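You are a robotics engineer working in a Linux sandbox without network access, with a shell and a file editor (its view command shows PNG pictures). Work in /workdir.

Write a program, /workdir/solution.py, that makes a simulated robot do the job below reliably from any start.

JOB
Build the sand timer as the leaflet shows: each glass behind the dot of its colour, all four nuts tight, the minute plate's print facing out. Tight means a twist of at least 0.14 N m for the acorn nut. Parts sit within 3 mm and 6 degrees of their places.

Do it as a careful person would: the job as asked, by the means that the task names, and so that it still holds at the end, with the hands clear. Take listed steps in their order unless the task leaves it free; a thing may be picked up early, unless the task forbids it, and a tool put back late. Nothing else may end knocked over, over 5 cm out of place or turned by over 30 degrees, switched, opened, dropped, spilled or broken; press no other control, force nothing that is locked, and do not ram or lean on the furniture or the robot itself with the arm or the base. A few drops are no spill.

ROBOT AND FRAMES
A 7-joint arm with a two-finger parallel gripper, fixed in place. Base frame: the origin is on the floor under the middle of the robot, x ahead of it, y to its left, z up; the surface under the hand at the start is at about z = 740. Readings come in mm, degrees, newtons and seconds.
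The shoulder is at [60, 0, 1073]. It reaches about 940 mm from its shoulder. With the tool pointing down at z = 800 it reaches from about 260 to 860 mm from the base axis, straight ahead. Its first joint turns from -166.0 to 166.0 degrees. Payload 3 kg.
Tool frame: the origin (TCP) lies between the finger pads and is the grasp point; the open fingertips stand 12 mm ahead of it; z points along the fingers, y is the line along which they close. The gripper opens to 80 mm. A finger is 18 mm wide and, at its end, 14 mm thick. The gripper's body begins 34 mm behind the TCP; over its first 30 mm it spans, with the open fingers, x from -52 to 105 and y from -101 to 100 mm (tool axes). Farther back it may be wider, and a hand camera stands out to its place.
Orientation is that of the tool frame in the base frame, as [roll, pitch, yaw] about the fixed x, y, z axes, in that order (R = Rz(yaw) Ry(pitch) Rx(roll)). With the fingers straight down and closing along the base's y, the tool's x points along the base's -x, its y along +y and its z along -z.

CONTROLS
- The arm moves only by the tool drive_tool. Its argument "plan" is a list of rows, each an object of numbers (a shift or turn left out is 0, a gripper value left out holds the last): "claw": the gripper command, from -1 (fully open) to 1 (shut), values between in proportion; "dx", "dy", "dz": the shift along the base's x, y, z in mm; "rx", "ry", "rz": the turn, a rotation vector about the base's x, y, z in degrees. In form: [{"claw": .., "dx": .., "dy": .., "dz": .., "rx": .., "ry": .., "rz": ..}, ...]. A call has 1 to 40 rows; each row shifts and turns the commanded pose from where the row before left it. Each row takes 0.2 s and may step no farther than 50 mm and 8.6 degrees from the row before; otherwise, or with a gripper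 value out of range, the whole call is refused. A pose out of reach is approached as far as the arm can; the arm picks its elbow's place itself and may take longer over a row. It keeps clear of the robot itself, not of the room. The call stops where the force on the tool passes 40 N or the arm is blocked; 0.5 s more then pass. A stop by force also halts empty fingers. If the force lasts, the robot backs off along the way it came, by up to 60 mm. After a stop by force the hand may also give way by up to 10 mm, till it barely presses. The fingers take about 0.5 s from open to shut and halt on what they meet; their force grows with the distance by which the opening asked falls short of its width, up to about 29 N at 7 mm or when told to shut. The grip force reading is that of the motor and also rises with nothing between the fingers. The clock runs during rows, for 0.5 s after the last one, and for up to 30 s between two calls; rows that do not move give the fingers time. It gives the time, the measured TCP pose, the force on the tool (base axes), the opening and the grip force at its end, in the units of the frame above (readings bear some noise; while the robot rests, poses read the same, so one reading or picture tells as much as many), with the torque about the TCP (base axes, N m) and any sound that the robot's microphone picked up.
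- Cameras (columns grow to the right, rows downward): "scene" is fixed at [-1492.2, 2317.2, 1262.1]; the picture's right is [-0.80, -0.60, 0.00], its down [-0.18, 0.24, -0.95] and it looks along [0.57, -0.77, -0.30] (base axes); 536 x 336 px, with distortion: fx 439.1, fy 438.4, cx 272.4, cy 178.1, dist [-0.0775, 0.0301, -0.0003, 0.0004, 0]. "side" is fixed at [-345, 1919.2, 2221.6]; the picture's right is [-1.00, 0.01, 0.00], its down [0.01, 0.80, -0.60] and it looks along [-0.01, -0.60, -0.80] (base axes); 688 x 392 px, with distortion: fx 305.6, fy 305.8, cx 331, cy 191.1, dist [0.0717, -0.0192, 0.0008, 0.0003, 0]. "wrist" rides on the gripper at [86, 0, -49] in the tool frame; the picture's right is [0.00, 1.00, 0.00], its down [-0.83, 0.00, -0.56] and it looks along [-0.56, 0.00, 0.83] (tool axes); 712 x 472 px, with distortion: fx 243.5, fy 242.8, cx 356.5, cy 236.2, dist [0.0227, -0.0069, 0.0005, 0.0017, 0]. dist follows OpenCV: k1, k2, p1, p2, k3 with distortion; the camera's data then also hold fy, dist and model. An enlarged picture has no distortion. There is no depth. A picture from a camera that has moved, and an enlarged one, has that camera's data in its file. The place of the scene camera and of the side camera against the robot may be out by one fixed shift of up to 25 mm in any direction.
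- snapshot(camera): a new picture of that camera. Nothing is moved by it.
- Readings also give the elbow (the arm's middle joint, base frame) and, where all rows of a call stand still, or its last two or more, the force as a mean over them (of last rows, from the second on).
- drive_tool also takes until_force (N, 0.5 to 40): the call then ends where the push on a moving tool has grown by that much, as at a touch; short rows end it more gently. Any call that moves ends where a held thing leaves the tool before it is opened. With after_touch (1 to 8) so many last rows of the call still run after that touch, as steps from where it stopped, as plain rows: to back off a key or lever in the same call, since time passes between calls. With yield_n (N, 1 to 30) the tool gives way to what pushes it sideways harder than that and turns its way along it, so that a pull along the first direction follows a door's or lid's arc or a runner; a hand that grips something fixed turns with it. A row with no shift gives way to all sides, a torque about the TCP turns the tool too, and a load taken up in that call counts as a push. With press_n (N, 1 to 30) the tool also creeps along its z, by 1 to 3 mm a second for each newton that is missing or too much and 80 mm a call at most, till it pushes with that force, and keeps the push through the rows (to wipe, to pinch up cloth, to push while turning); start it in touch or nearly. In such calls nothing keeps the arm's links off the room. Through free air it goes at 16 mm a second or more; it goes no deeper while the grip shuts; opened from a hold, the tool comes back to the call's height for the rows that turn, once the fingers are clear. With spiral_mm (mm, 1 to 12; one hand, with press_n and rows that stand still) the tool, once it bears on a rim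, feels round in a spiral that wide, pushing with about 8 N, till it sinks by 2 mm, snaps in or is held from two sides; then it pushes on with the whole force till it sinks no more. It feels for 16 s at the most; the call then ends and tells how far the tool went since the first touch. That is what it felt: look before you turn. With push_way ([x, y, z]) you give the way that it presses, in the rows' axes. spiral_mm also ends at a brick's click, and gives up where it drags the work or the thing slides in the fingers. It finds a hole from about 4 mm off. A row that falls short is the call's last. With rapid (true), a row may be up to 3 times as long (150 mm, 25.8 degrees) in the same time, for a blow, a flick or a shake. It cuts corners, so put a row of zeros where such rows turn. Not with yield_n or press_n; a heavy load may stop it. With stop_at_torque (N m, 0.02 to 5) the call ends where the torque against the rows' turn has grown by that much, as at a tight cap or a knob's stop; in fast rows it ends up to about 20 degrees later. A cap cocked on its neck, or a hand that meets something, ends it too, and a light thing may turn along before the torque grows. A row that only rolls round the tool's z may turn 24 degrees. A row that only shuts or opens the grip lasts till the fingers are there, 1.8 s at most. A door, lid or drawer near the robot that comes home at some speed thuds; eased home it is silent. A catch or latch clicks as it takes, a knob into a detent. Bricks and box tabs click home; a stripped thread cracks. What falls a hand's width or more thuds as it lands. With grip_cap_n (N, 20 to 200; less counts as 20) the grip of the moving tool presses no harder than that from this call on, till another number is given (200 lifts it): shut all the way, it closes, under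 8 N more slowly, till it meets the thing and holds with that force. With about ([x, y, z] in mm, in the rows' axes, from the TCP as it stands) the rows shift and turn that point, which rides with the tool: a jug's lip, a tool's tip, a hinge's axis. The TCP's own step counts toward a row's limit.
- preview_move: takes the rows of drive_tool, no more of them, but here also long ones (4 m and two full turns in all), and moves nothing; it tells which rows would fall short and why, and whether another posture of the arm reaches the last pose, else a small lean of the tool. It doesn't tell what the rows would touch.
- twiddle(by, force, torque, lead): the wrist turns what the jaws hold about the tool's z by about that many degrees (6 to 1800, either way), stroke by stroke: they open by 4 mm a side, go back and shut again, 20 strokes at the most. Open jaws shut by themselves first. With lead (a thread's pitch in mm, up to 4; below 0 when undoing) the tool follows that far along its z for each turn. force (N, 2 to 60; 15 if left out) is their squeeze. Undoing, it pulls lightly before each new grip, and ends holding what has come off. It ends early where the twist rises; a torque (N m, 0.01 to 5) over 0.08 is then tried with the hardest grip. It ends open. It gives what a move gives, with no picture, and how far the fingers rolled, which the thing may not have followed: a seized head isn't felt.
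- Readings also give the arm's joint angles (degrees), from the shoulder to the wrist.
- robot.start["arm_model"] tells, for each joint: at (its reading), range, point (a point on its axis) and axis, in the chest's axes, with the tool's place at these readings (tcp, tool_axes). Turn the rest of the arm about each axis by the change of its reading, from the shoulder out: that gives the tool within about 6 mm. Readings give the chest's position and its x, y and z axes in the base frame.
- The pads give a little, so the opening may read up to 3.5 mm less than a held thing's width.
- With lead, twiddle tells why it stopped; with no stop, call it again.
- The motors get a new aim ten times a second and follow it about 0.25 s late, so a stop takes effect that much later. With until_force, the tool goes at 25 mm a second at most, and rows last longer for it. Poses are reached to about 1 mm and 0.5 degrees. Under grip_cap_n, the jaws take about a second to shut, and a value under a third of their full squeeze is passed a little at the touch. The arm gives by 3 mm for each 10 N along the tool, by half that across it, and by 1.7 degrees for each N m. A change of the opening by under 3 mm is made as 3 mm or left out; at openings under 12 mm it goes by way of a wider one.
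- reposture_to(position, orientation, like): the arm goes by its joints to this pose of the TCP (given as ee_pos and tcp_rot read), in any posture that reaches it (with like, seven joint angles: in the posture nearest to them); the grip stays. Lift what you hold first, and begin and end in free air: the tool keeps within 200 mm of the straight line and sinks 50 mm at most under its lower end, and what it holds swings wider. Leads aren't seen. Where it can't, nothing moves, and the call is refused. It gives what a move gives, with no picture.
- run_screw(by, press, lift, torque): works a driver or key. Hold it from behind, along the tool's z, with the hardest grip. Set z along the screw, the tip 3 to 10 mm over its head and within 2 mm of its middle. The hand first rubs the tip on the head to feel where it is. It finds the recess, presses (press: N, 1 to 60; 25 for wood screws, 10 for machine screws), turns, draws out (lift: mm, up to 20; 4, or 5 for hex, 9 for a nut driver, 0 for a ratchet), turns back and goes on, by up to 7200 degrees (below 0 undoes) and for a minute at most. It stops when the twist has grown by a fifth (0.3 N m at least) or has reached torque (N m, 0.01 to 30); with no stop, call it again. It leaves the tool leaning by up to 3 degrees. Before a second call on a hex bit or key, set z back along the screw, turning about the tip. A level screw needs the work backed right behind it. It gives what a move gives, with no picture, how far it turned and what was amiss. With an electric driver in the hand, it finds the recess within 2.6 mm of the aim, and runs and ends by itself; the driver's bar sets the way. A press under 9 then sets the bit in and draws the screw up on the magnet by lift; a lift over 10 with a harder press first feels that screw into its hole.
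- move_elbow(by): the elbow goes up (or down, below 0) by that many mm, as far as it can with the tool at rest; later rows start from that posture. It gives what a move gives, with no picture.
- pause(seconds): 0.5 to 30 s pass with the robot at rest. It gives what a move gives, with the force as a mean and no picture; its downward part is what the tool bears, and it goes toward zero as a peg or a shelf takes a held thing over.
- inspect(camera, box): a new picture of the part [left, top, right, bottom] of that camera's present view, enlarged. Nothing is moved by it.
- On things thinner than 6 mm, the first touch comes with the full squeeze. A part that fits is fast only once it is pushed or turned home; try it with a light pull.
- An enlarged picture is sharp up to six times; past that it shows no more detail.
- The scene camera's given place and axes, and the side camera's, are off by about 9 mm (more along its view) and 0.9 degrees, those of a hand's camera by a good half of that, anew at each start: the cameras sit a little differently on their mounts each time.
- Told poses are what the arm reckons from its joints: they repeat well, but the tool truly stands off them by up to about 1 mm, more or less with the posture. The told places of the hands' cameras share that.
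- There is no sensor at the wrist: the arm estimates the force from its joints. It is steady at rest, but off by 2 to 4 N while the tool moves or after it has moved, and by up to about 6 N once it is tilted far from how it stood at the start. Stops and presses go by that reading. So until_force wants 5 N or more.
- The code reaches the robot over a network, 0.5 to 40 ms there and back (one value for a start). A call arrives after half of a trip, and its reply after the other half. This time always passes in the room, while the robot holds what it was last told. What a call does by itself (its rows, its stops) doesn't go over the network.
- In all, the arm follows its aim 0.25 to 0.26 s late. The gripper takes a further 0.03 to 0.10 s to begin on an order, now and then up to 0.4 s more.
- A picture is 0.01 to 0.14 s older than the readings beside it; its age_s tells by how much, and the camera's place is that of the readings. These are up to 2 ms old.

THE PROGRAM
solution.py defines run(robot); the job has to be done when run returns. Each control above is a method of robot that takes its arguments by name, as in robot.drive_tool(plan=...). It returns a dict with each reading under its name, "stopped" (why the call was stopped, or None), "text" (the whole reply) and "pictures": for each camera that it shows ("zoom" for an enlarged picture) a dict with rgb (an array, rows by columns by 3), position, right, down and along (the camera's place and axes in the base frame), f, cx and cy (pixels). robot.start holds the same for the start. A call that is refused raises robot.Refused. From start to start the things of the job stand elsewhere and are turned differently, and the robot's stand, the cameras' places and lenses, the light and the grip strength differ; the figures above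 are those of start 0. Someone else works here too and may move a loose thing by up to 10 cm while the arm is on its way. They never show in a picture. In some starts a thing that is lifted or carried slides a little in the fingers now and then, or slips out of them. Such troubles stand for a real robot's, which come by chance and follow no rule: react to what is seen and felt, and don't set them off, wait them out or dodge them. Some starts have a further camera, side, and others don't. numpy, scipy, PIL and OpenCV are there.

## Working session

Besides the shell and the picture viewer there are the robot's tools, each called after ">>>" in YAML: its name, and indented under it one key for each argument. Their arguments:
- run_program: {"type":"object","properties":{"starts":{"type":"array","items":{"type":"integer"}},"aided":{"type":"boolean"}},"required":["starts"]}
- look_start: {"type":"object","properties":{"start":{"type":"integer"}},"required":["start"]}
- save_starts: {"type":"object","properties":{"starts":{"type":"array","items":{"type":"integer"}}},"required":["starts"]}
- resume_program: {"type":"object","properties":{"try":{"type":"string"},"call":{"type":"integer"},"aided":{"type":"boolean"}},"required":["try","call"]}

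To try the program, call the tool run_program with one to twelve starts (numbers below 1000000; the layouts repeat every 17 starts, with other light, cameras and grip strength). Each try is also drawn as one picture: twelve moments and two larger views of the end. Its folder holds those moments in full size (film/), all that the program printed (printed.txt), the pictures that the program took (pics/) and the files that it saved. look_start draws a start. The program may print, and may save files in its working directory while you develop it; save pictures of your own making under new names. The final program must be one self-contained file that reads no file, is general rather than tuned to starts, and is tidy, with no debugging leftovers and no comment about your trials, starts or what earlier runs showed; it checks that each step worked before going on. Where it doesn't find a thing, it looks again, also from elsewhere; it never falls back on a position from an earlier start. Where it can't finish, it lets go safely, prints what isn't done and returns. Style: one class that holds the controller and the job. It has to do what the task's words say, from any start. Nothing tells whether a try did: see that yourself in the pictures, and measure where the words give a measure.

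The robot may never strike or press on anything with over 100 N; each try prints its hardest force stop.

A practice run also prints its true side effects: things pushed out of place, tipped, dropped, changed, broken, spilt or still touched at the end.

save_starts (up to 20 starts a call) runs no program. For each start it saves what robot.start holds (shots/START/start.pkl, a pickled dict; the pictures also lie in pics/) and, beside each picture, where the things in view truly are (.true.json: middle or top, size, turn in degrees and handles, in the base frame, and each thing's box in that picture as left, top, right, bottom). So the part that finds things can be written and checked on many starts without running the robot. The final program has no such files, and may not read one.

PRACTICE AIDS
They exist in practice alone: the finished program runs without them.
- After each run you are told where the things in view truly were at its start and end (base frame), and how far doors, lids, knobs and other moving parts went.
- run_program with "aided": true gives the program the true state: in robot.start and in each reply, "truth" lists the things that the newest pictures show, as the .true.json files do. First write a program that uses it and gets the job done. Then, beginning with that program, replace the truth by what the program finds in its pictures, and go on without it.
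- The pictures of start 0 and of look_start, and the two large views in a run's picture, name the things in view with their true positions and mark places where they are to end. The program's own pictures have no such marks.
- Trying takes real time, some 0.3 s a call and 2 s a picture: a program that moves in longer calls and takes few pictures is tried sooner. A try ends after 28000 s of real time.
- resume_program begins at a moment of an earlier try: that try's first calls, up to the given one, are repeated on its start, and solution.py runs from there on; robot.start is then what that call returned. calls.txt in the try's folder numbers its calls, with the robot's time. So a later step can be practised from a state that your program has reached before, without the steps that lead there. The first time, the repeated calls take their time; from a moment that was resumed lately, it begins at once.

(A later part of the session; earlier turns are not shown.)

```bash
cd /workdir; ls; ls src; wc -l src/*; cat solution.py
```

```text
dev.py
exp10.py
exp11.py
exp12.py
exp8.py
exp9.py
exp_common.py
lib0.py
m2.py
m3.py
m4.py
m5.py
m6.py
m7.py
m8.py
meas.py
mont.py
pics
runs
shots
solution.py
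src
start0
v
a_head.py
b_geom.py
c_shapes.py
d_vision.py
e_arm.py
   13 src/a_head.py
   64 src/b_geom.py
  112 src/c_shapes.py
  136 src/d_vision.py
   68 src/e_arm.py
  393 total
"""Builds the sand timer in the leaflet's order, guided by the wrist camera and by touch.

Lengths are in mm, angles in degrees, and poses are 4 x 4 matrices in the robot's base frame.
"""
from itertools import combinations, product
from types import SimpleNamespace

import cv2
import numpy as np
from scipy.optimize import least_squares
from scipy.spatial import cKDTree
from scipy.spatial.transform import Rotation


# ---------------------------------------------------------------- geometry

def shift(x=0.0, y=0.0, z=0.0):
    pose = np.eye(4)
    pose[:3, 3] = x, y, z
    return pose


def turn(x=0.0, y=0.0, z=0.0):
    """The pose that turns by a rotation vector."""
    pose = np.eye(4)
    pose[:3, :3] = Rotation.from_rotvec([x, y, z], degrees=True).as_matrix()
    return pose


def inverse(pose):
    result = np.eye(4)
    result[:3, :3] = pose[:3, :3].T
    result[:3, 3] = -pose[:3, :3].T @ pose[:3, 3]
    return result


def apply(pose, points):
    return np.asarray(points, float) @ pose[:3, :3].T + pose[:3, 3]


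def nudge(pose, step):
    """Shifts a pose by step[:3] and turns it about its own origin by step[3:], in base axes."""
    result = turn(*step[3:]) @ pose
    result[:3, 3] = pose[:3, 3] + step[:3]
    return result


def difference(start, goal):
    """The step with which nudge leads from start to goal."""
    rotation = Rotation.from_matrix(goal[:3, :3] @ start[:3, :3].T).as_rotvec(degrees=True)
    return np.r_[goal[:3, 3] - start[:3, 3], rotation]


def heading(vector):
    return np.degrees(np.arctan2(vector[1], vector[0]))


def unit(vector):
    return vector / np.maximum(np.linalg.norm(vector, axis=-1, keepdims=True), 1e-9)


def angle_between(a, b):
    return np.degrees(np.arccos(np.clip(unit(np.asarray(a, float)) @ unit(np.asarray(b, float)), -1, 1)))


def circle_edge(x, y, z, radius, spacing=1.5):
    """Points along a level circle, each with its tangent, as rows of six numbers."""
    a = np.linspace(0, 2 * np.pi, max(12, int(2 * np.pi * radius / spacing)), endpoint=False)
    return np.c_[x + radius * np.cos(a), y + radius * np.sin(a), z + 0 * a, -np.sin(a), np.cos(a), 0 * a]


def line_edge(a, b, spacing=3.0):
    a, b = np.asarray(a, float), np.asarray(b, float)
    count = max(1, int(np.linalg.norm(b - a) / spacing))
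    points = a + np.outer((np.arange(count) + 0.5) / count, b - a)
    return np.c_[points, np.tile(unit(b - a), (count, 1))]


# ---------------------------------------------------------------- the kit

def mirrored(half, length):
    return half + [(r, length - z) for r, z in reversed(half)]


def lathe(profile, rims, rings=(), solid=None):
    """The edges of a turned part, as a function of the eye's place.

    The profile lists (radius, height) from the bottom's middle round to the top's middle. Rims are the indices
    of its sharp corners, rings are further circles, and solid is the part of it that can't be seen through.
    """
    profile = np.array(profile, float)
    raster = np.zeros((1100, 220), np.uint8)
    cv2.fillPoly(raster, [np.round(np.array(solid or profile) * 10 + [0, 20]).astype(np.int32)], 1)
    raster = cv2.erode(raster, np.ones((5, 5), np.uint8))
    slope = unit(np.diff(profile, axis=0))
    normals = np.c_[slope[:, 1], -slope[:, 0]]
    steps = np.r_[np.arange(0.4, 4, 0.4), np.arange(4, 36, 1.0), np.arange(36, 100, 2.5)]

    def edges(eye):
        rows = [circle_edge(0, 0, z, r) for r, z in rings]
        for i, (r, z) in enumerate(profile[1:-1], 1):
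            if r > 0:
                rim = circle_edge(0, 0, z, r, 1.2)
                sight = eye - rim[:, :3]
                facing = np.c_[(sight[:, :2] * rim[:, :2]).sum(1) / r, sight[:, 2]] @ normals[i - 1:i + 1].T > 0
                rows.append(rim[facing.any(1) if i in rims else facing[:, 0] != facing[:, 1]])
        for (r0, z0), (r1, z1), (nr, nz) in zip(profile, profile[1:], normals):
            cosine = (nr * r0 - nz * (eye[2] - z0)) / (nr * np.hypot(*eye[:2]) + 1e-9)
            if nr > 0.1 and abs(cosine) < 1:
                for a in np.radians(heading(eye)) + np.arccos(cosine) * np.array([-1, 1]):
                    c, s = np.cos(a), np.sin(a)
                    rows.append(line_edge([r0 * c, r0 * s, z0], [r1 * c, r1 * s, z1], 1.2))
        rows = np.vstack(rows)
        ray = rows[:, None, :3] + steps[:, None] * unit(eye - rows[:, :3])[:, None]
        column = np.minimum(np.hypot(ray[..., 0], ray[..., 1]) * 10, 219).astype(int)
        return rows[~raster[np.clip(ray[..., 2] * 10 + 20, 0, 1099).astype(int), column].any(1)]

    return edges


def slab_edges(corners, low, high, eye):
    """The edges that an eye sees of a slab whose outline runs counter-clockwise through the corners."""
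    rows = []
    near, far = (high, low) if eye[2] > (low + high) / 2 else (low, high)
    for a, b in zip(corners, np.roll(corners, -1, 0)):
        rows.append(line_edge([*a, near], [*b, near]))
        if (b - a)[1] * (eye[0] - a[0]) > (b - a)[0] * (eye[1] - a[1]):
            rows.append(line_edge([*a, far], [*b, far]))
    return np.vstack(rows)


def four_quarters(quarter):
    half = quarter + [(-x, y) for x, y in reversed(quarter)]
    return np.array(half + [(-x, -y) for x, y in half], float)


# The base's frame lies on the table under the middle pocket; x runs along it and -y is its front.
DECK = 22.0
POCKETS = (-46.0, 0.0, 46.0)
RODS = tuple(product((-80.0, 80.0), (-28.0, 28.0)))
ROD_TIP = 137.0
DOT_Y, SLOT_Y, SLOT_END = -30.0, -57.0, 65.7
BASE_OUTLINE = four_quarters([(105, 46), (103.4, 52), (99, 56.4), (93, 58)]) - [0, 12]
TOP_OUTLINE = four_quarters([(94, 37), (92.5, 40.5), (89, 42), (67.5, 42), (64.5, 40.6), (53, 26.5), (50, 25)])
PLATE_OUTLINE = four_quarters([(65, 16)])


def base_edges(eye):
    """What shows of the base at every stage of the build: its rim, the dots and the slot."""
    rows = [line_edge([*a, DECK], [*b, DECK]) for a, b in zip(BASE_OUTLINE, np.roll(BASE_OUTLINE, -1, 0))]
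    rows += [circle_edge(x, DOT_Y, DECK, 7.5) for x in POCKETS]
    for side in (-1, 1):
        rows.append(line_edge([-64, SLOT_Y + 2 * side, DECK], [64, SLOT_Y + 2 * side, DECK]))
        rows.append(line_edge([side * SLOT_END, SLOT_Y - 1, DECK], [side * SLOT_END, SLOT_Y + 1, DECK], 0.6))
    return np.vstack(rows)


def bare_base_edges(eye):
    rows = [base_edges(eye)] + [circle_edge(x, 0, DECK, 15.6, 2) for x in POCKETS]
    for x, y in RODS:
        across = 2.9 * unit(np.cross(eye - [x, y, 0], [0, 0, 1]))
        rows += [line_edge([x, y, DECK + 3] + side * across, [x, y, ROD_TIP - 12] + side * across, 5) for side in (-1, 1)]
    return np.vstack(rows)


def top_edges(eye):
    face = 12.0 if eye[2] > 6 else 0.0
    holes = [circle_edge(x, 0, face, 9.0) for x in POCKETS] + [circle_edge(x, y, face, 3.8, 1.0) for x, y in RODS]
    return np.vstack([slab_edges(TOP_OUTLINE, 0, 12, eye)] + holes)


GLASS_HALF = [(0, 0), (9, 0), (10, 1), (10, 15), (15, 20), (17.1, 25), (17.1, 30), (14.3, 37.5), (8.3, 43.5), (6.8, 47.4)]
PROFILES = {
    "seat": [(0, 0), (13.5, 0), (15, 1.5), (15, 20), (12.1, 20), (10.6, 18.5), (10.6, 5), (0, 5)],
    "glass": mirrored(GLASS_HALF, 95),
    "cap": [(0, 12), (10.6, 12), (10.6, 1.5), (12.1, 0), (13.5, 0), (13.5, 14.2), (12.7, 15), (8, 15), (8, 24.5), (5.5, 27), (0, 27)],
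    "spindle": mirrored([(0, 20), (3.6, 20), (3.6, 1.5), (5, 0), (9, 0), (9, 12), (6.5, 15), (8.5, 19), (6.5, 23), (9, 38)], 96),
    "nut": [(0, 10), (3, 10), (3, 0.6), (3.6, 0), (10.3, 0), (11.1, 0.8), (11.1, 14), (5, 16.5), (6.4, 21), (5, 25.8), (0, 28.4)],
}
EDGES = {
    "seat": lathe(PROFILES["seat"], rims=(3, 4, 5)),
    "glass": lathe(PROFILES["glass"], rims=(5, 6, 8, 11), rings=((17.1, 65), (17.1, 70)),
                   solid=GLASS_HALF[:7] + [(0.5, 36), (0.5, 43.5), (8.3, 43.5), (6.8, 47.5), (8.3, 51.5), (0, 51.5)]),
    "cap": lathe(PROFILES["cap"], rims=(2, 4, 5, 8, 9)),
    "spindle": lathe(PROFILES["spindle"], rims=(2, 4, 15, 17)),
    "nut": lathe(PROFILES["nut"], rims=(2, 4, 6)),
    "top": top_edges,
}


# ---------------------------------------------------------------- pictures

def project(view, points):
    """Pixels and depths of points in a view."""
    local = (np.asarray(points, float) - view.pose[:3, 3]) @ view.pose[:3, :3]
    depth = local[..., 2]
    return local[..., :2] / np.maximum(depth, 1.0)[..., None] * view.focal + view.centre, depth


def cast(view, pixels, height):
    """Where the rays through pixels meet the level plane at a height."""
    flat = (np.asarray(pixels, float) - view.centre) / view.focal
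    rays = np.concatenate([flat, np.ones_like(flat[..., :1])], -1) @ view.pose[:3, :3].T
    return view.pose[:3, 3] + rays * ((height - view.pose[2, 3]) / np.minimum(rays[..., 2:], -1e-3))


def in_frame(view, pixels, border=3):
    rows, columns = view.rgb.shape[:2]
    return ((pixels > border) & (pixels < [columns - 1 - border, rows - 1 - border])).all(-1)


def sample(image, pixels):
    pixels = pixels.astype(np.float32)
    return cv2.remap(image, pixels[..., 0], pixels[..., 1], cv2.INTER_LINEAR, borderMode=cv2.BORDER_REPLICATE)


def find_edges(view):
    """Adds to a view its colour gradients and, for eight directions, the distance to the nearest edge."""
    if hasattr(view, "tensor"):
        return
    smooth = cv2.GaussianBlur(view.rgb.astype(np.float32), (0, 0), 1.1)
    gx, gy = (cv2.Sobel(smooth, cv2.CV_32F, *order, scale=1 / 8) for order in ((1, 0), (0, 1)))
    view.tensor = np.dstack([(gx * gx).sum(2), (gx * gy).sum(2), (gy * gy).sum(2)])
    xx, xy, yy = view.tensor.transpose(2, 0, 1)
    strength = np.sqrt((xx + yy + np.hypot(xx - yy, 2 * xy)) / 2)
    direction = np.arctan2(2 * xy, xx - yy) / 2
    view.floor = max(1.6, 2.8 * float(np.percentile(strength, 35)))
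    dx, dy = ((strength * 50 * f(direction)).astype(np.int16) for f in (np.cos, np.sin))
    edges = cv2.Canny(dx, dy, 50 * view.floor, 90 * view.floor, L2gradient=True) > 0
    view.distance = []
    for index in range(8):
        along = np.abs((direction - index * np.pi / 8 + np.pi / 2) % np.pi - np.pi / 2) < 0.36
        view.distance.append(cv2.distanceTransform((~(edges & along)).astype(np.uint8), cv2.DIST_L2, 3))
    view.distance = np.minimum(view.distance, 255).astype(np.uint8)


def outline(view, edges, pose):
    """A model's edge points that a view can show: their places, pixels and normals in the picture."""
    rows = edges(apply(inverse(pose), view.pose[:3, 3]))
    points = apply(pose, rows[:, :3])
    pixels, depth = project(view, points)
    along = unit(project(view, points + 0.1 * rows[:, 3:] @ pose[:3, :3].T)[0] - pixels)
    keep = (depth > 20) & in_frame(view, pixels)
    keep[keep] = ~view.hidden[tuple(pixels[keep].astype(int).T[::-1])]
    return points[keep], pixels[keep], along[keep, ::-1] * [1, -1]


def edge_distance(view, pixels, normals):
    find_edges(view)
    index = np.round(np.arctan2(normals[..., 1], normals[..., 0]) / (np.pi / 8)).astype(int) % 8
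    column = np.clip(np.round(pixels[..., 0]).astype(int), 0, view.rgb.shape[1] - 1)
    row = np.clip(np.round(pixels[..., 1]).astype(int), 0, view.rgb.shape[0] - 1)
    return view.distance[index, row, column].astype(np.float32)


def match_shifts(views, edges, pose, shifts, slack):
    """For each shift of a pose, the share of the model's edges within slack mm of an edge in the pictures."""
    total, count = np.zeros(len(shifts)), 0
    for view in views:
        points, _, normals = outline(view, edges, pose)
        if len(points):
            every = 1 + len(points) // 250
            pixels, depth = project(view, points[::every] + shifts[:, None])
            allowed = np.maximum(1.5, slack * view.focal / np.median(depth))
            total += np.exp(-(edge_distance(view, pixels, normals[::every]) / allowed) ** 2).sum(1) * every
            count += pixels.shape[1] * every
    return total / max(count, 30)


def match(views, edges, pose, slack=0.35):
    return match_shifts(views, edges, pose, np.zeros((1, 3)), slack)[0]


def grid_shifts(reach, step, axes=np.eye(3)[:2]):
    ticks = np.arange(-round(reach / step), round(reach / step) + 1) * step
    return np.array(list(product(ticks, repeat=len(axes)))) @ axes


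def snap(view, edges, pose, reach):
    """Pairs model edge points with the picture's edges up to reach mm away: points, pixels, normals."""
    find_edges(view)
    points, pixels, normals = outline(view, edges, pose)
    if len(points) < 3:
        return points[:0], pixels[:0], normals[:0]
    span = max(2.0, reach * view.focal / np.median(project(view, points)[1]))
    offsets = np.arange(-np.ceil(span) - 1, np.ceil(span) + 1.5, 0.5)
    probes = pixels[:, None] + offsets[:, None] * normals[:, None]
    xx, xy, yy = sample(view.tensor, probes).transpose(2, 0, 1)
    nx, ny = normals[:, :1], normals[:, 1:]
    across = np.sqrt(np.maximum(nx * nx * xx + 2 * nx * ny * xy + ny * ny * yy, 0))
    before, here, after = across[:, :-4], across[:, 2:-2], across[:, 4:]
    peak = (here >= before) & (here > after) & (here > view.floor) & (here ** 2 > 0.75 * (xx + yy)[:, 2:-2])
    merit = peak * np.sqrt(here) * np.exp(-(offsets[2:-2] / span) ** 2)
    at = np.arange(len(points)), merit.argmax(1)
    bend = np.minimum(before[at] - 2 * here[at] + after[at], -1e-6)
    offset = offsets[2:-2][at[1]] + np.clip((before[at] - after[at]) / (2 * bend), -0.6, 0.6)
    found = merit[at] > 0
    return points[found], (pixels + offset[:, None] * normals)[found], normals[found]


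def refine(views, edges, pose, freedom, reaches=(1.5, 1.0, 0.6, 0.4, 0.4)):
    """Fits a pose to the pictures' edges.

    The rows of freedom are the steps (as for nudge) that the pose may take, each as long as it is likely.
    """
    freedom = np.asarray(freedom, float)
    total = np.zeros(len(freedom))
    for reach in reaches:
        slopes, errors = [np.zeros((0, len(freedom)))], [np.zeros(0)]
        for view in views:
            points, targets, normals = snap(view, edges, pose, reach)
            pixels, depth = project(view, points)
            moves = freedom[:, None, :3] + np.cross(np.radians(freedom[:, None, 3:]), points - pose[:3, 3])
            scale = depth / view.focal
            slopes.append((((project(view, points + 1e-3 * moves)[0] - pixels) * 1e3 * normals).sum(-1) * scale).T)
            errors.append(((targets - pixels) * normals).sum(-1) * scale)
        slopes, errors = np.concatenate(slopes), np.concatenate(errors)
        step = np.zeros(len(freedom))
        for width in (reach, reach / 2, reach / 3):
            weights = 4 / (1 + ((errors - slopes @ step) / width) ** 2) ** 2
            step = np.linalg.solve(slopes.T * weights @ slopes + np.eye(len(freedom)), slopes.T * weights @ errors - total)
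        total += step
        pose = nudge(pose, step @ freedom)
    return pose


# ---------------------------------------------------------------- the arm

DOWN = np.diag([-1.0, 1.0, -1.0, 1.0])


def read_arm(start):
    """The arm's kinematic model, moved into the base frame."""
    model = start["arm_model"]
    chest = shift(*start["chest position"])
    chest[:3, :3] = np.transpose(start["chest axes"])
    axes = unit(np.array(model["axis"]) @ chest[:3, :3].T)
    tool = shift(*model["tcp"])
    tool[:3, :3] = Rotation.from_matrix(np.transpose(model["tool_axes"])).as_matrix()
    return SimpleNamespace(at=np.array(model["at"]), limits=np.array(model["range"]).T, axes=axes,
                           crosses=np.array([np.cross(np.eye(3), axis) for axis in axes]),
                           points=apply(chest, model["point"]), tool=chest @ tool)


def forward(arm, joints):
    """For rows of joint angles: the tool's poses, and each joint's axis and a point on it."""
    angles = np.radians(joints - arm.at)[..., None, None]
    turns = np.eye(3) + np.sin(angles) * arm.crosses + (1 - np.cos(angles)) * (arm.crosses @ arm.crosses)
    links = np.tile(np.eye(4), joints.shape + (1, 1))
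    links[..., :3, :3] = turns
    links[..., :3, 3] = arm.points - (turns @ arm.points[..., None])[..., 0]
    for i in range(1, 7):
        links[:, i] = links[:, i - 1] @ links[:, i]
    axes = (links[..., :3, :3] @ arm.axes[..., None])[..., 0]
    points = (links[..., :3, :3] @ arm.points[..., None])[..., 0] + links[..., :3, 3]
    return links[:, 6] @ arm.tool, axes, points


def solve_arm(arm, poses, joints, rounds, upright=0.0):
    """Joint angles that reach the poses, found from a guess, and whether each does so within the joints' ranges.

    With upright above zero the elbow is drawn to stand over the line from the shoulder to the wrist.
    """
    joints = np.array(joints, float)
    for _ in range(rounds):
        tool, axes, points = forward(arm, joints)
        rotation = Rotation.from_matrix(poses[:, :3, :3] @ tool[:, :3, :3].transpose(0, 2, 1)).as_rotvec()
        error = np.c_[(poses[:, :3, 3] - tool[:, :3, 3]) / 400, rotation]
        slopes = np.concatenate([np.cross(axes, tool[:, None, :3, 3] - points) / 400, axes], 2)
        damping = (1e-4 + 0.05 * (error ** 2).sum(1))[:, None, None] * np.eye(6)
        solver = slopes @ np.linalg.inv(slopes.transpose(0, 2, 1) @ slopes + damping)
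        pull = -upright * np.radians(joints) * [0, 0, 1, 0, 0.1, 0, 0]
        error -= (pull[:, None] @ slopes)[:, 0]
        joints += np.clip(np.degrees(pull + (solver @ error[..., None])[..., 0]), -25, 25)
        joints[:, 3] = np.maximum(joints[:, 3], 31)
    tool = forward(arm, joints)[0]
    reached = (np.abs(tool - poses)[:, :3].reshape(-1, 12) < np.tile([0.01, 0.01, 0.01, 1.0], 3)).all(1)
    return joints, reached & ((joints > arm.limits[0] + 2) & (joints < arm.limits[1] - 2)).all(1)


def postures(arm, poses):
    """The usual posture, elbow up, for each of some tool poses, and whether it is in reach."""
    poses = np.asarray(poses)
    joints = np.tile([0.0, 25, 0, 105, 0, 50, 0], (len(poses), 1))
    joints[:, 0] = heading((poses[:, :3, 3] - 200 * poses[:, :3, 2] - arm.points[0]).T)
    tool = forward(arm, joints)[0]
    relative = tool[:, :3, :3].transpose(0, 2, 1) @ poses[:, :3, :3]
    joints[:, 6] = np.degrees(np.arctan2(relative[:, 1, 0] - relative[:, 0, 1], relative[:, 0, 0] + relative[:, 1, 1]))
    joints = solve_arm(arm, poses, joints, 16, upright=0.5)[0]
    middle = arm.limits[:, 6].mean()
    joints[:, 6] = (joints[:, 6] - middle + 180) % 360 - 180 + middle
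    return solve_arm(arm, poses, joints, 6)

import pickle
def box(xs,ys,zs): return np.array(list(product(xs,ys,zs)),float)
def hand_solids(gap):
    s=[box((-21,21),(-103,103),(-36,-48))]
    for side in (-1,1):
        f=[box((-9.3,9.3),(0,14.5),(12.3,-5.5)),np.r_[box((-10,10),(6,16),(-5,)),box((-11,11),(10,28),(-30,)),box((-11,11),(0,28),(-40,))]]
        s+=[(p+[0,gap/2,0])*[1,side,1] for p in f]
    return s
def pointing(x,y,z,yaw,tilt=0): return shift(x,y,z)@turn(z=yaw+180)@DOWN@turn(y=tilt)
def told_pose(p):
    T=shift(*p['position']); T[:3,:3]=Rotation.from_matrix(np.c_[p['right'],p['down'],p['along']]).as_matrix(); return T
class S:
    def __init__(s,r):
        s.r=r; s.read(r.start); s.aim=s.tool; s.arm=read_arm(r.start); s.p=r.start['pictures']['wrist']; s.mount=inverse(s.tool)@told_pose(s.p); s.data=dict(start={k:v for k,v in r.start.items() if k!='pictures'},views=[],mount=s.mount,truth=[])
    def read(s,l):
        s.l=l; s.tool=shift(*l['ee_pos']); s.tool[:3,:3]=Rotation.from_euler('xyz',l['tcp_rot'],degrees=True).as_matrix()
        if l['stopped']: print(l['stopped'])
    def fly(s,T):
        q,ok=postures(s.arm,[T])
        if not ok[0]: return False
        s.r.reposture_to(position=T[:3,3].tolist(),orientation=Rotation.from_matrix(T[:3,:3]).as_euler('xyz',degrees=True).tolist(),like=q[0].tolist()); s.read(s.r.pause(seconds=.5)); return True
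    def shot(s,name,boxes):
        pics=[s.r.inspect(camera='wrist',box=[int(v) for v in b])['pictures']['zoom'] for b in boxes]
        for p in pics: p['rgb']=cv2.imencode('.png',p['rgb'])[1]
        s.data['views'].append(dict(name=name,pics=pics,tool=s.tool,gap=s.l['finger_gap']))
    def pano(s,name):
        s.shot(name,[(x,y,x+360,y+240) for x in (0,352) for y in (0,232)])
        s.data['truth']+=s.r.snapshot(camera='wrist').get('truth',[])
def run(robot):
    s=S(robot); s.read(robot.drive_tool(plan=[{'claw':1}]))
    T=s.tool; full=[(0,0,712,472)]
    s.shot('start',full)
    th={t['name']:t for t in robot.start['truth']}
    p=T[:3,3].copy(); h=heading(p); p[2]=1060
    for d in (-55,55):
        if s.fly(pointing(*p,h+180+d)): s.shot('around',full)
    turned=42 if abs(h-55)<3 and T[0,3]<300 else 0
    for a in (-30,0,30):
        if s.fly(turn(z=turned+a)@pointing(420,0,1050,180)): s.pano('near')
    for a in (27,0,-24):
        if s.fly(turn(z=turned+a)@pointing(660,0,1000,0,30)): s.pano('far')
    b=[t for t in s.data['truth'] if t['name']=='timer base'][0]; W=shift(*b['centre'][:2],740)@turn(z=b['yaw'])@shift(0,12,0); c=W[:3,3]; h=heading(c)
    for yaw,tilt,z,back in ((0,25,1000,0),(75,10,940,20),(180,0,990,70),(250,15,950,10)):
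        T=shift(*c[:2],z)@pointing(0,0,0,h+yaw,tilt)@shift(back,0,0)
        if s.fly(T):
            v=SimpleNamespace(pose=s.tool@s.mount,focal=243.5,centre=np.array([356.5,236.2])); px=project(v,apply(W,box((-110,110),(-75,50),(22,))))[0]
            lo,hi=px.min(0),px.max(0); m=(lo+hi)/2; half=min(236,max((hi-lo)/[1.5,1])/2)*np.array([1.5,1]); m=np.clip(m,half,[712,472]-half)
            s.shot('base',[(*(m-half),*(m+half))])
    pickle.dump(s.data,open('survey.pkl','wb'))
```

```bash
cd /workdir; cat src/a_head.py src/b_geom.py src/c_shapes.py
```

```text
"""Builds the sand timer in the leaflet's order, guided by the wrist camera and by touch.

Lengths are in mm, angles in degrees, and poses are 4 x 4 matrices in the robot's base frame.
"""
from itertools import combinations, product
from types import SimpleNamespace

import cv2
import numpy as np
from scipy.optimize import least_squares
from scipy.spatial import cKDTree
from scipy.spatial.transform import Rotation


# ---------------------------------------------------------------- geometry

def shift(x=0.0, y=0.0, z=0.0):
    pose = np.eye(4)
    pose[:3, 3] = x, y, z
    return pose


def turn(x=0.0, y=0.0, z=0.0):
    """The pose that turns by a rotation vector."""
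    pose = np.eye(4)
    pose[:3, :3] = Rotation.from_rotvec([x, y, z], degrees=True).as_matrix()
    return pose


def inverse(pose):
    result = np.eye(4)
    result[:3, :3] = pose[:3, :3].T
    result[:3, 3] = -pose[:3, :3].T @ pose[:3, 3]
    return result


def apply(pose, points):
    return np.asarray(points, float) @ pose[:3, :3].T + pose[:3, 3]


def nudge(pose, step):
    """Shifts a pose by step[:3] and turns it about its own origin by step[3:], in base axes."""
    result = turn(*step[3:]) @ pose
    result[:3, 3] = pose[:3, 3] + step[:3]
    return result


def difference(start, goal):
    """The step with which nudge leads from start to goal."""
    rotation = Rotation.from_matrix(goal[:3, :3] @ start[:3, :3].T).as_rotvec(degrees=True)
    return np.r_[goal[:3, 3] - start[:3, 3], rotation]


def heading(vector):
    return np.degrees(np.arctan2(vector[1], vector[0]))


def unit(vector):
    return vector / np.maximum(np.linalg.norm(vector, axis=-1, keepdims=True), 1e-9)


def angle_between(a, b):
    return np.degrees(np.arccos(np.clip(unit(np.asarray(a, float)) @ unit(np.asarray(b, float)), -1, 1)))


def circle_edge(x, y, z, radius, spacing=1.5):
    """Points along a level circle, each with its tangent, as rows of six numbers."""
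    a = np.linspace(0, 2 * np.pi, max(12, int(2 * np.pi * radius / spacing)), endpoint=False)
    return np.c_[x + radius * np.cos(a), y + radius * np.sin(a), z + 0 * a, -np.sin(a), np.cos(a), 0 * a]


def line_edge(a, b, spacing=3.0):
    a, b = np.asarray(a, float), np.asarray(b, float)
    count = max(1, int(np.linalg.norm(b - a) / spacing))
    points = a + np.outer((np.arange(count) + 0.5) / count, b - a)
    return np.c_[points, np.tile(unit(b - a), (count, 1))]


# ---------------------------------------------------------------- the kit

def mirrored(half, length):
    return half + [(r, length - z) for r, z in reversed(half)]


def lathe(profile, rims, rings=(), solid=None):
    """The edges of a turned part, as a function of the eye's place.

    The profile lists (radius, height) from the bottom's middle round to the top's middle. Rims are the indices
    of its sharp corners, rings are further circles, and solid is the part of it that can't be seen through.
    """
    profile = np.array(profile, float)
    raster = np.zeros((1100, 220), np.uint8)
    cv2.fillPoly(raster, [np.round(np.array(solid or profile) * 10 + [0, 20]).astype(np.int32)], 1)
    raster = cv2.erode(raster, np.ones((5, 5), np.uint8))
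    slope = unit(np.diff(profile, axis=0))
    normals = np.c_[slope[:, 1], -slope[:, 0]]
    steps = np.r_[np.arange(0.4, 4, 0.4), np.arange(4, 36, 1.0), np.arange(36, 100, 2.5)]

    def edges(eye):
        rows = [circle_edge(0, 0, z, r) for r, z in rings]
        for i, (r, z) in enumerate(profile[1:-1], 1):
            if r > 0:
                rim = circle_edge(0, 0, z, r, 1.2)
                sight = eye - rim[:, :3]
                facing = np.c_[(sight[:, :2] * rim[:, :2]).sum(1) / r, sight[:, 2]] @ normals[i - 1:i + 1].T > 0
                rows.append(rim[facing.any(1) if i in rims else facing[:, 0] != facing[:, 1]])
        for (r0, z0), (r1, z1), (nr, nz) in zip(profile, profile[1:], normals):
            cosine = (nr * r0 - nz * (eye[2] - z0)) / (nr * np.hypot(*eye[:2]) + 1e-9)
            if nr > 0.1 and abs(cosine) < 1:
                for a in np.radians(heading(eye)) + np.arccos(cosine) * np.array([-1, 1]):
                    c, s = np.cos(a), np.sin(a)
                    rows.append(line_edge([r0 * c, r0 * s, z0], [r1 * c, r1 * s, z1], 1.2))
        rows = np.vstack(rows)
        ray = rows[:, None, :3] + steps[:, None] * unit(eye - rows[:, :3])[:, None]
        column = np.minimum(np.hypot(ray[..., 0], ray[..., 1]) * 10, 219).astype(int)
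        return rows[~raster[np.clip(ray[..., 2] * 10 + 20, 0, 1099).astype(int), column].any(1)]

    return edges


def slab_edges(corners, low, high, eye):
    """The edges that an eye sees of a slab whose outline runs counter-clockwise through the corners."""
    rows = []
    near, far = (high, low) if eye[2] > (low + high) / 2 else (low, high)
    for a, b in zip(corners, np.roll(corners, -1, 0)):
        rows.append(line_edge([*a, near], [*b, near]))
        if (b - a)[1] * (eye[0] - a[0]) > (b - a)[0] * (eye[1] - a[1]):
            rows.append(line_edge([*a, far], [*b, far]))
    return np.vstack(rows)


def four_quarters(quarter):
    half = quarter + [(-x, y) for x, y in reversed(quarter)]
    return np.array(half + [(-x, -y) for x, y in half], float)


# The base's frame lies on the table under the middle pocket; x runs along it and -y is its front.
DECK = 22.0
POCKETS = (-46.0, 0.0, 46.0)
RODS = tuple(product((-80.0, 80.0), (-28.0, 28.0)))
ROD_TIP = 137.0
DOT_Y, SLOT_Y, SLOT_END = -30.0, -57.0, 65.7
BASE_OUTLINE = four_quarters([(105, 46), (103.4, 52), (99, 56.4), (93, 58)]) - [0, 12]
TOP_OUTLINE = four_quarters([(94, 37), (92.5, 40.5), (89, 42), (67.5, 42), (64.5, 40.6), (53, 26.5), (50, 25)])
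PLATE_OUTLINE = four_quarters([(65, 16)])


def base_edges(eye):
    """What shows of the base at every stage of the build: its rim, the dots and the slot."""
    rows = [line_edge([*a, DECK], [*b, DECK]) for a, b in zip(BASE_OUTLINE, np.roll(BASE_OUTLINE, -1, 0))]
    rows += [circle_edge(x, DOT_Y, DECK, 7.5) for x in POCKETS]
    for side in (-1, 1):
        rows.append(line_edge([-64, SLOT_Y + 2 * side, DECK], [64, SLOT_Y + 2 * side, DECK]))
        rows.append(line_edge([side * SLOT_END, SLOT_Y - 1, DECK], [side * SLOT_END, SLOT_Y + 1, DECK], 0.6))
    return np.vstack(rows)


def bare_base_edges(eye):
    rows = [base_edges(eye)] + [circle_edge(x, 0, DECK, 15.6, 2) for x in POCKETS]
    for x, y in RODS:
        across = 2.9 * unit(np.cross(eye - [x, y, 0], [0, 0, 1]))
        rows += [line_edge([x, y, DECK + 3] + side * across, [x, y, ROD_TIP - 12] + side * across, 5) for side in (-1, 1)]
    return np.vstack(rows)


def top_edges(eye):
    face = 12.0 if eye[2] > 6 else 0.0
    holes = [circle_edge(x, 0, face, 9.0) for x in POCKETS] + [circle_edge(x, y, face, 3.8, 1.0) for x, y in RODS]
    return np.vstack([slab_edges(TOP_OUTLINE, 0, 12, eye)] + holes)


GLASS_HALF = [(0, 0), (9, 0), (10, 1), (10, 15), (15, 20), (17.1, 25), (17.1, 30), (14.3, 37.5), (8.3, 43.5), (6.8, 47.4)]
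PROFILES = {
    "seat": [(0, 0), (13.5, 0), (15, 1.5), (15, 20), (12.1, 20), (10.6, 18.5), (10.6, 5), (0, 5)],
    "glass": mirrored(GLASS_HALF, 95),
    "cap": [(0, 12), (10.6, 12), (10.6, 1.5), (12.1, 0), (13.5, 0), (13.5, 14.2), (12.7, 15), (8, 15), (8, 24.5), (5.5, 27), (0, 27)],
    "spindle": mirrored([(0, 20), (3.6, 20), (3.6, 1.5), (5, 0), (9, 0), (9, 12), (6.5, 15), (8.5, 19), (6.5, 23), (9, 38)], 96),
    "nut": [(0, 10), (3, 10), (3, 0.6), (3.6, 0), (10.3, 0), (11.1, 0.8), (11.1, 14), (5, 16.5), (6.4, 21), (5, 25.8), (0, 28.4)],
}
EDGES = {
    "seat": lathe(PROFILES["seat"], rims=(3, 4, 5)),
    "glass": lathe(PROFILES["glass"], rims=(5, 6, 8, 11), rings=((17.1, 65), (17.1, 70)),
                   solid=GLASS_HALF[:7] + [(0.5, 36), (0.5, 43.5), (8.3, 43.5), (6.8, 47.5), (8.3, 51.5), (0, 51.5)]),
    "cap": lathe(PROFILES["cap"], rims=(2, 4, 5, 8, 9)),
    "spindle": lathe(PROFILES["spindle"], rims=(2, 4, 15, 17)),
    "nut": lathe(PROFILES["nut"], rims=(2, 4, 6)),
    "top": top_edges,
}
```

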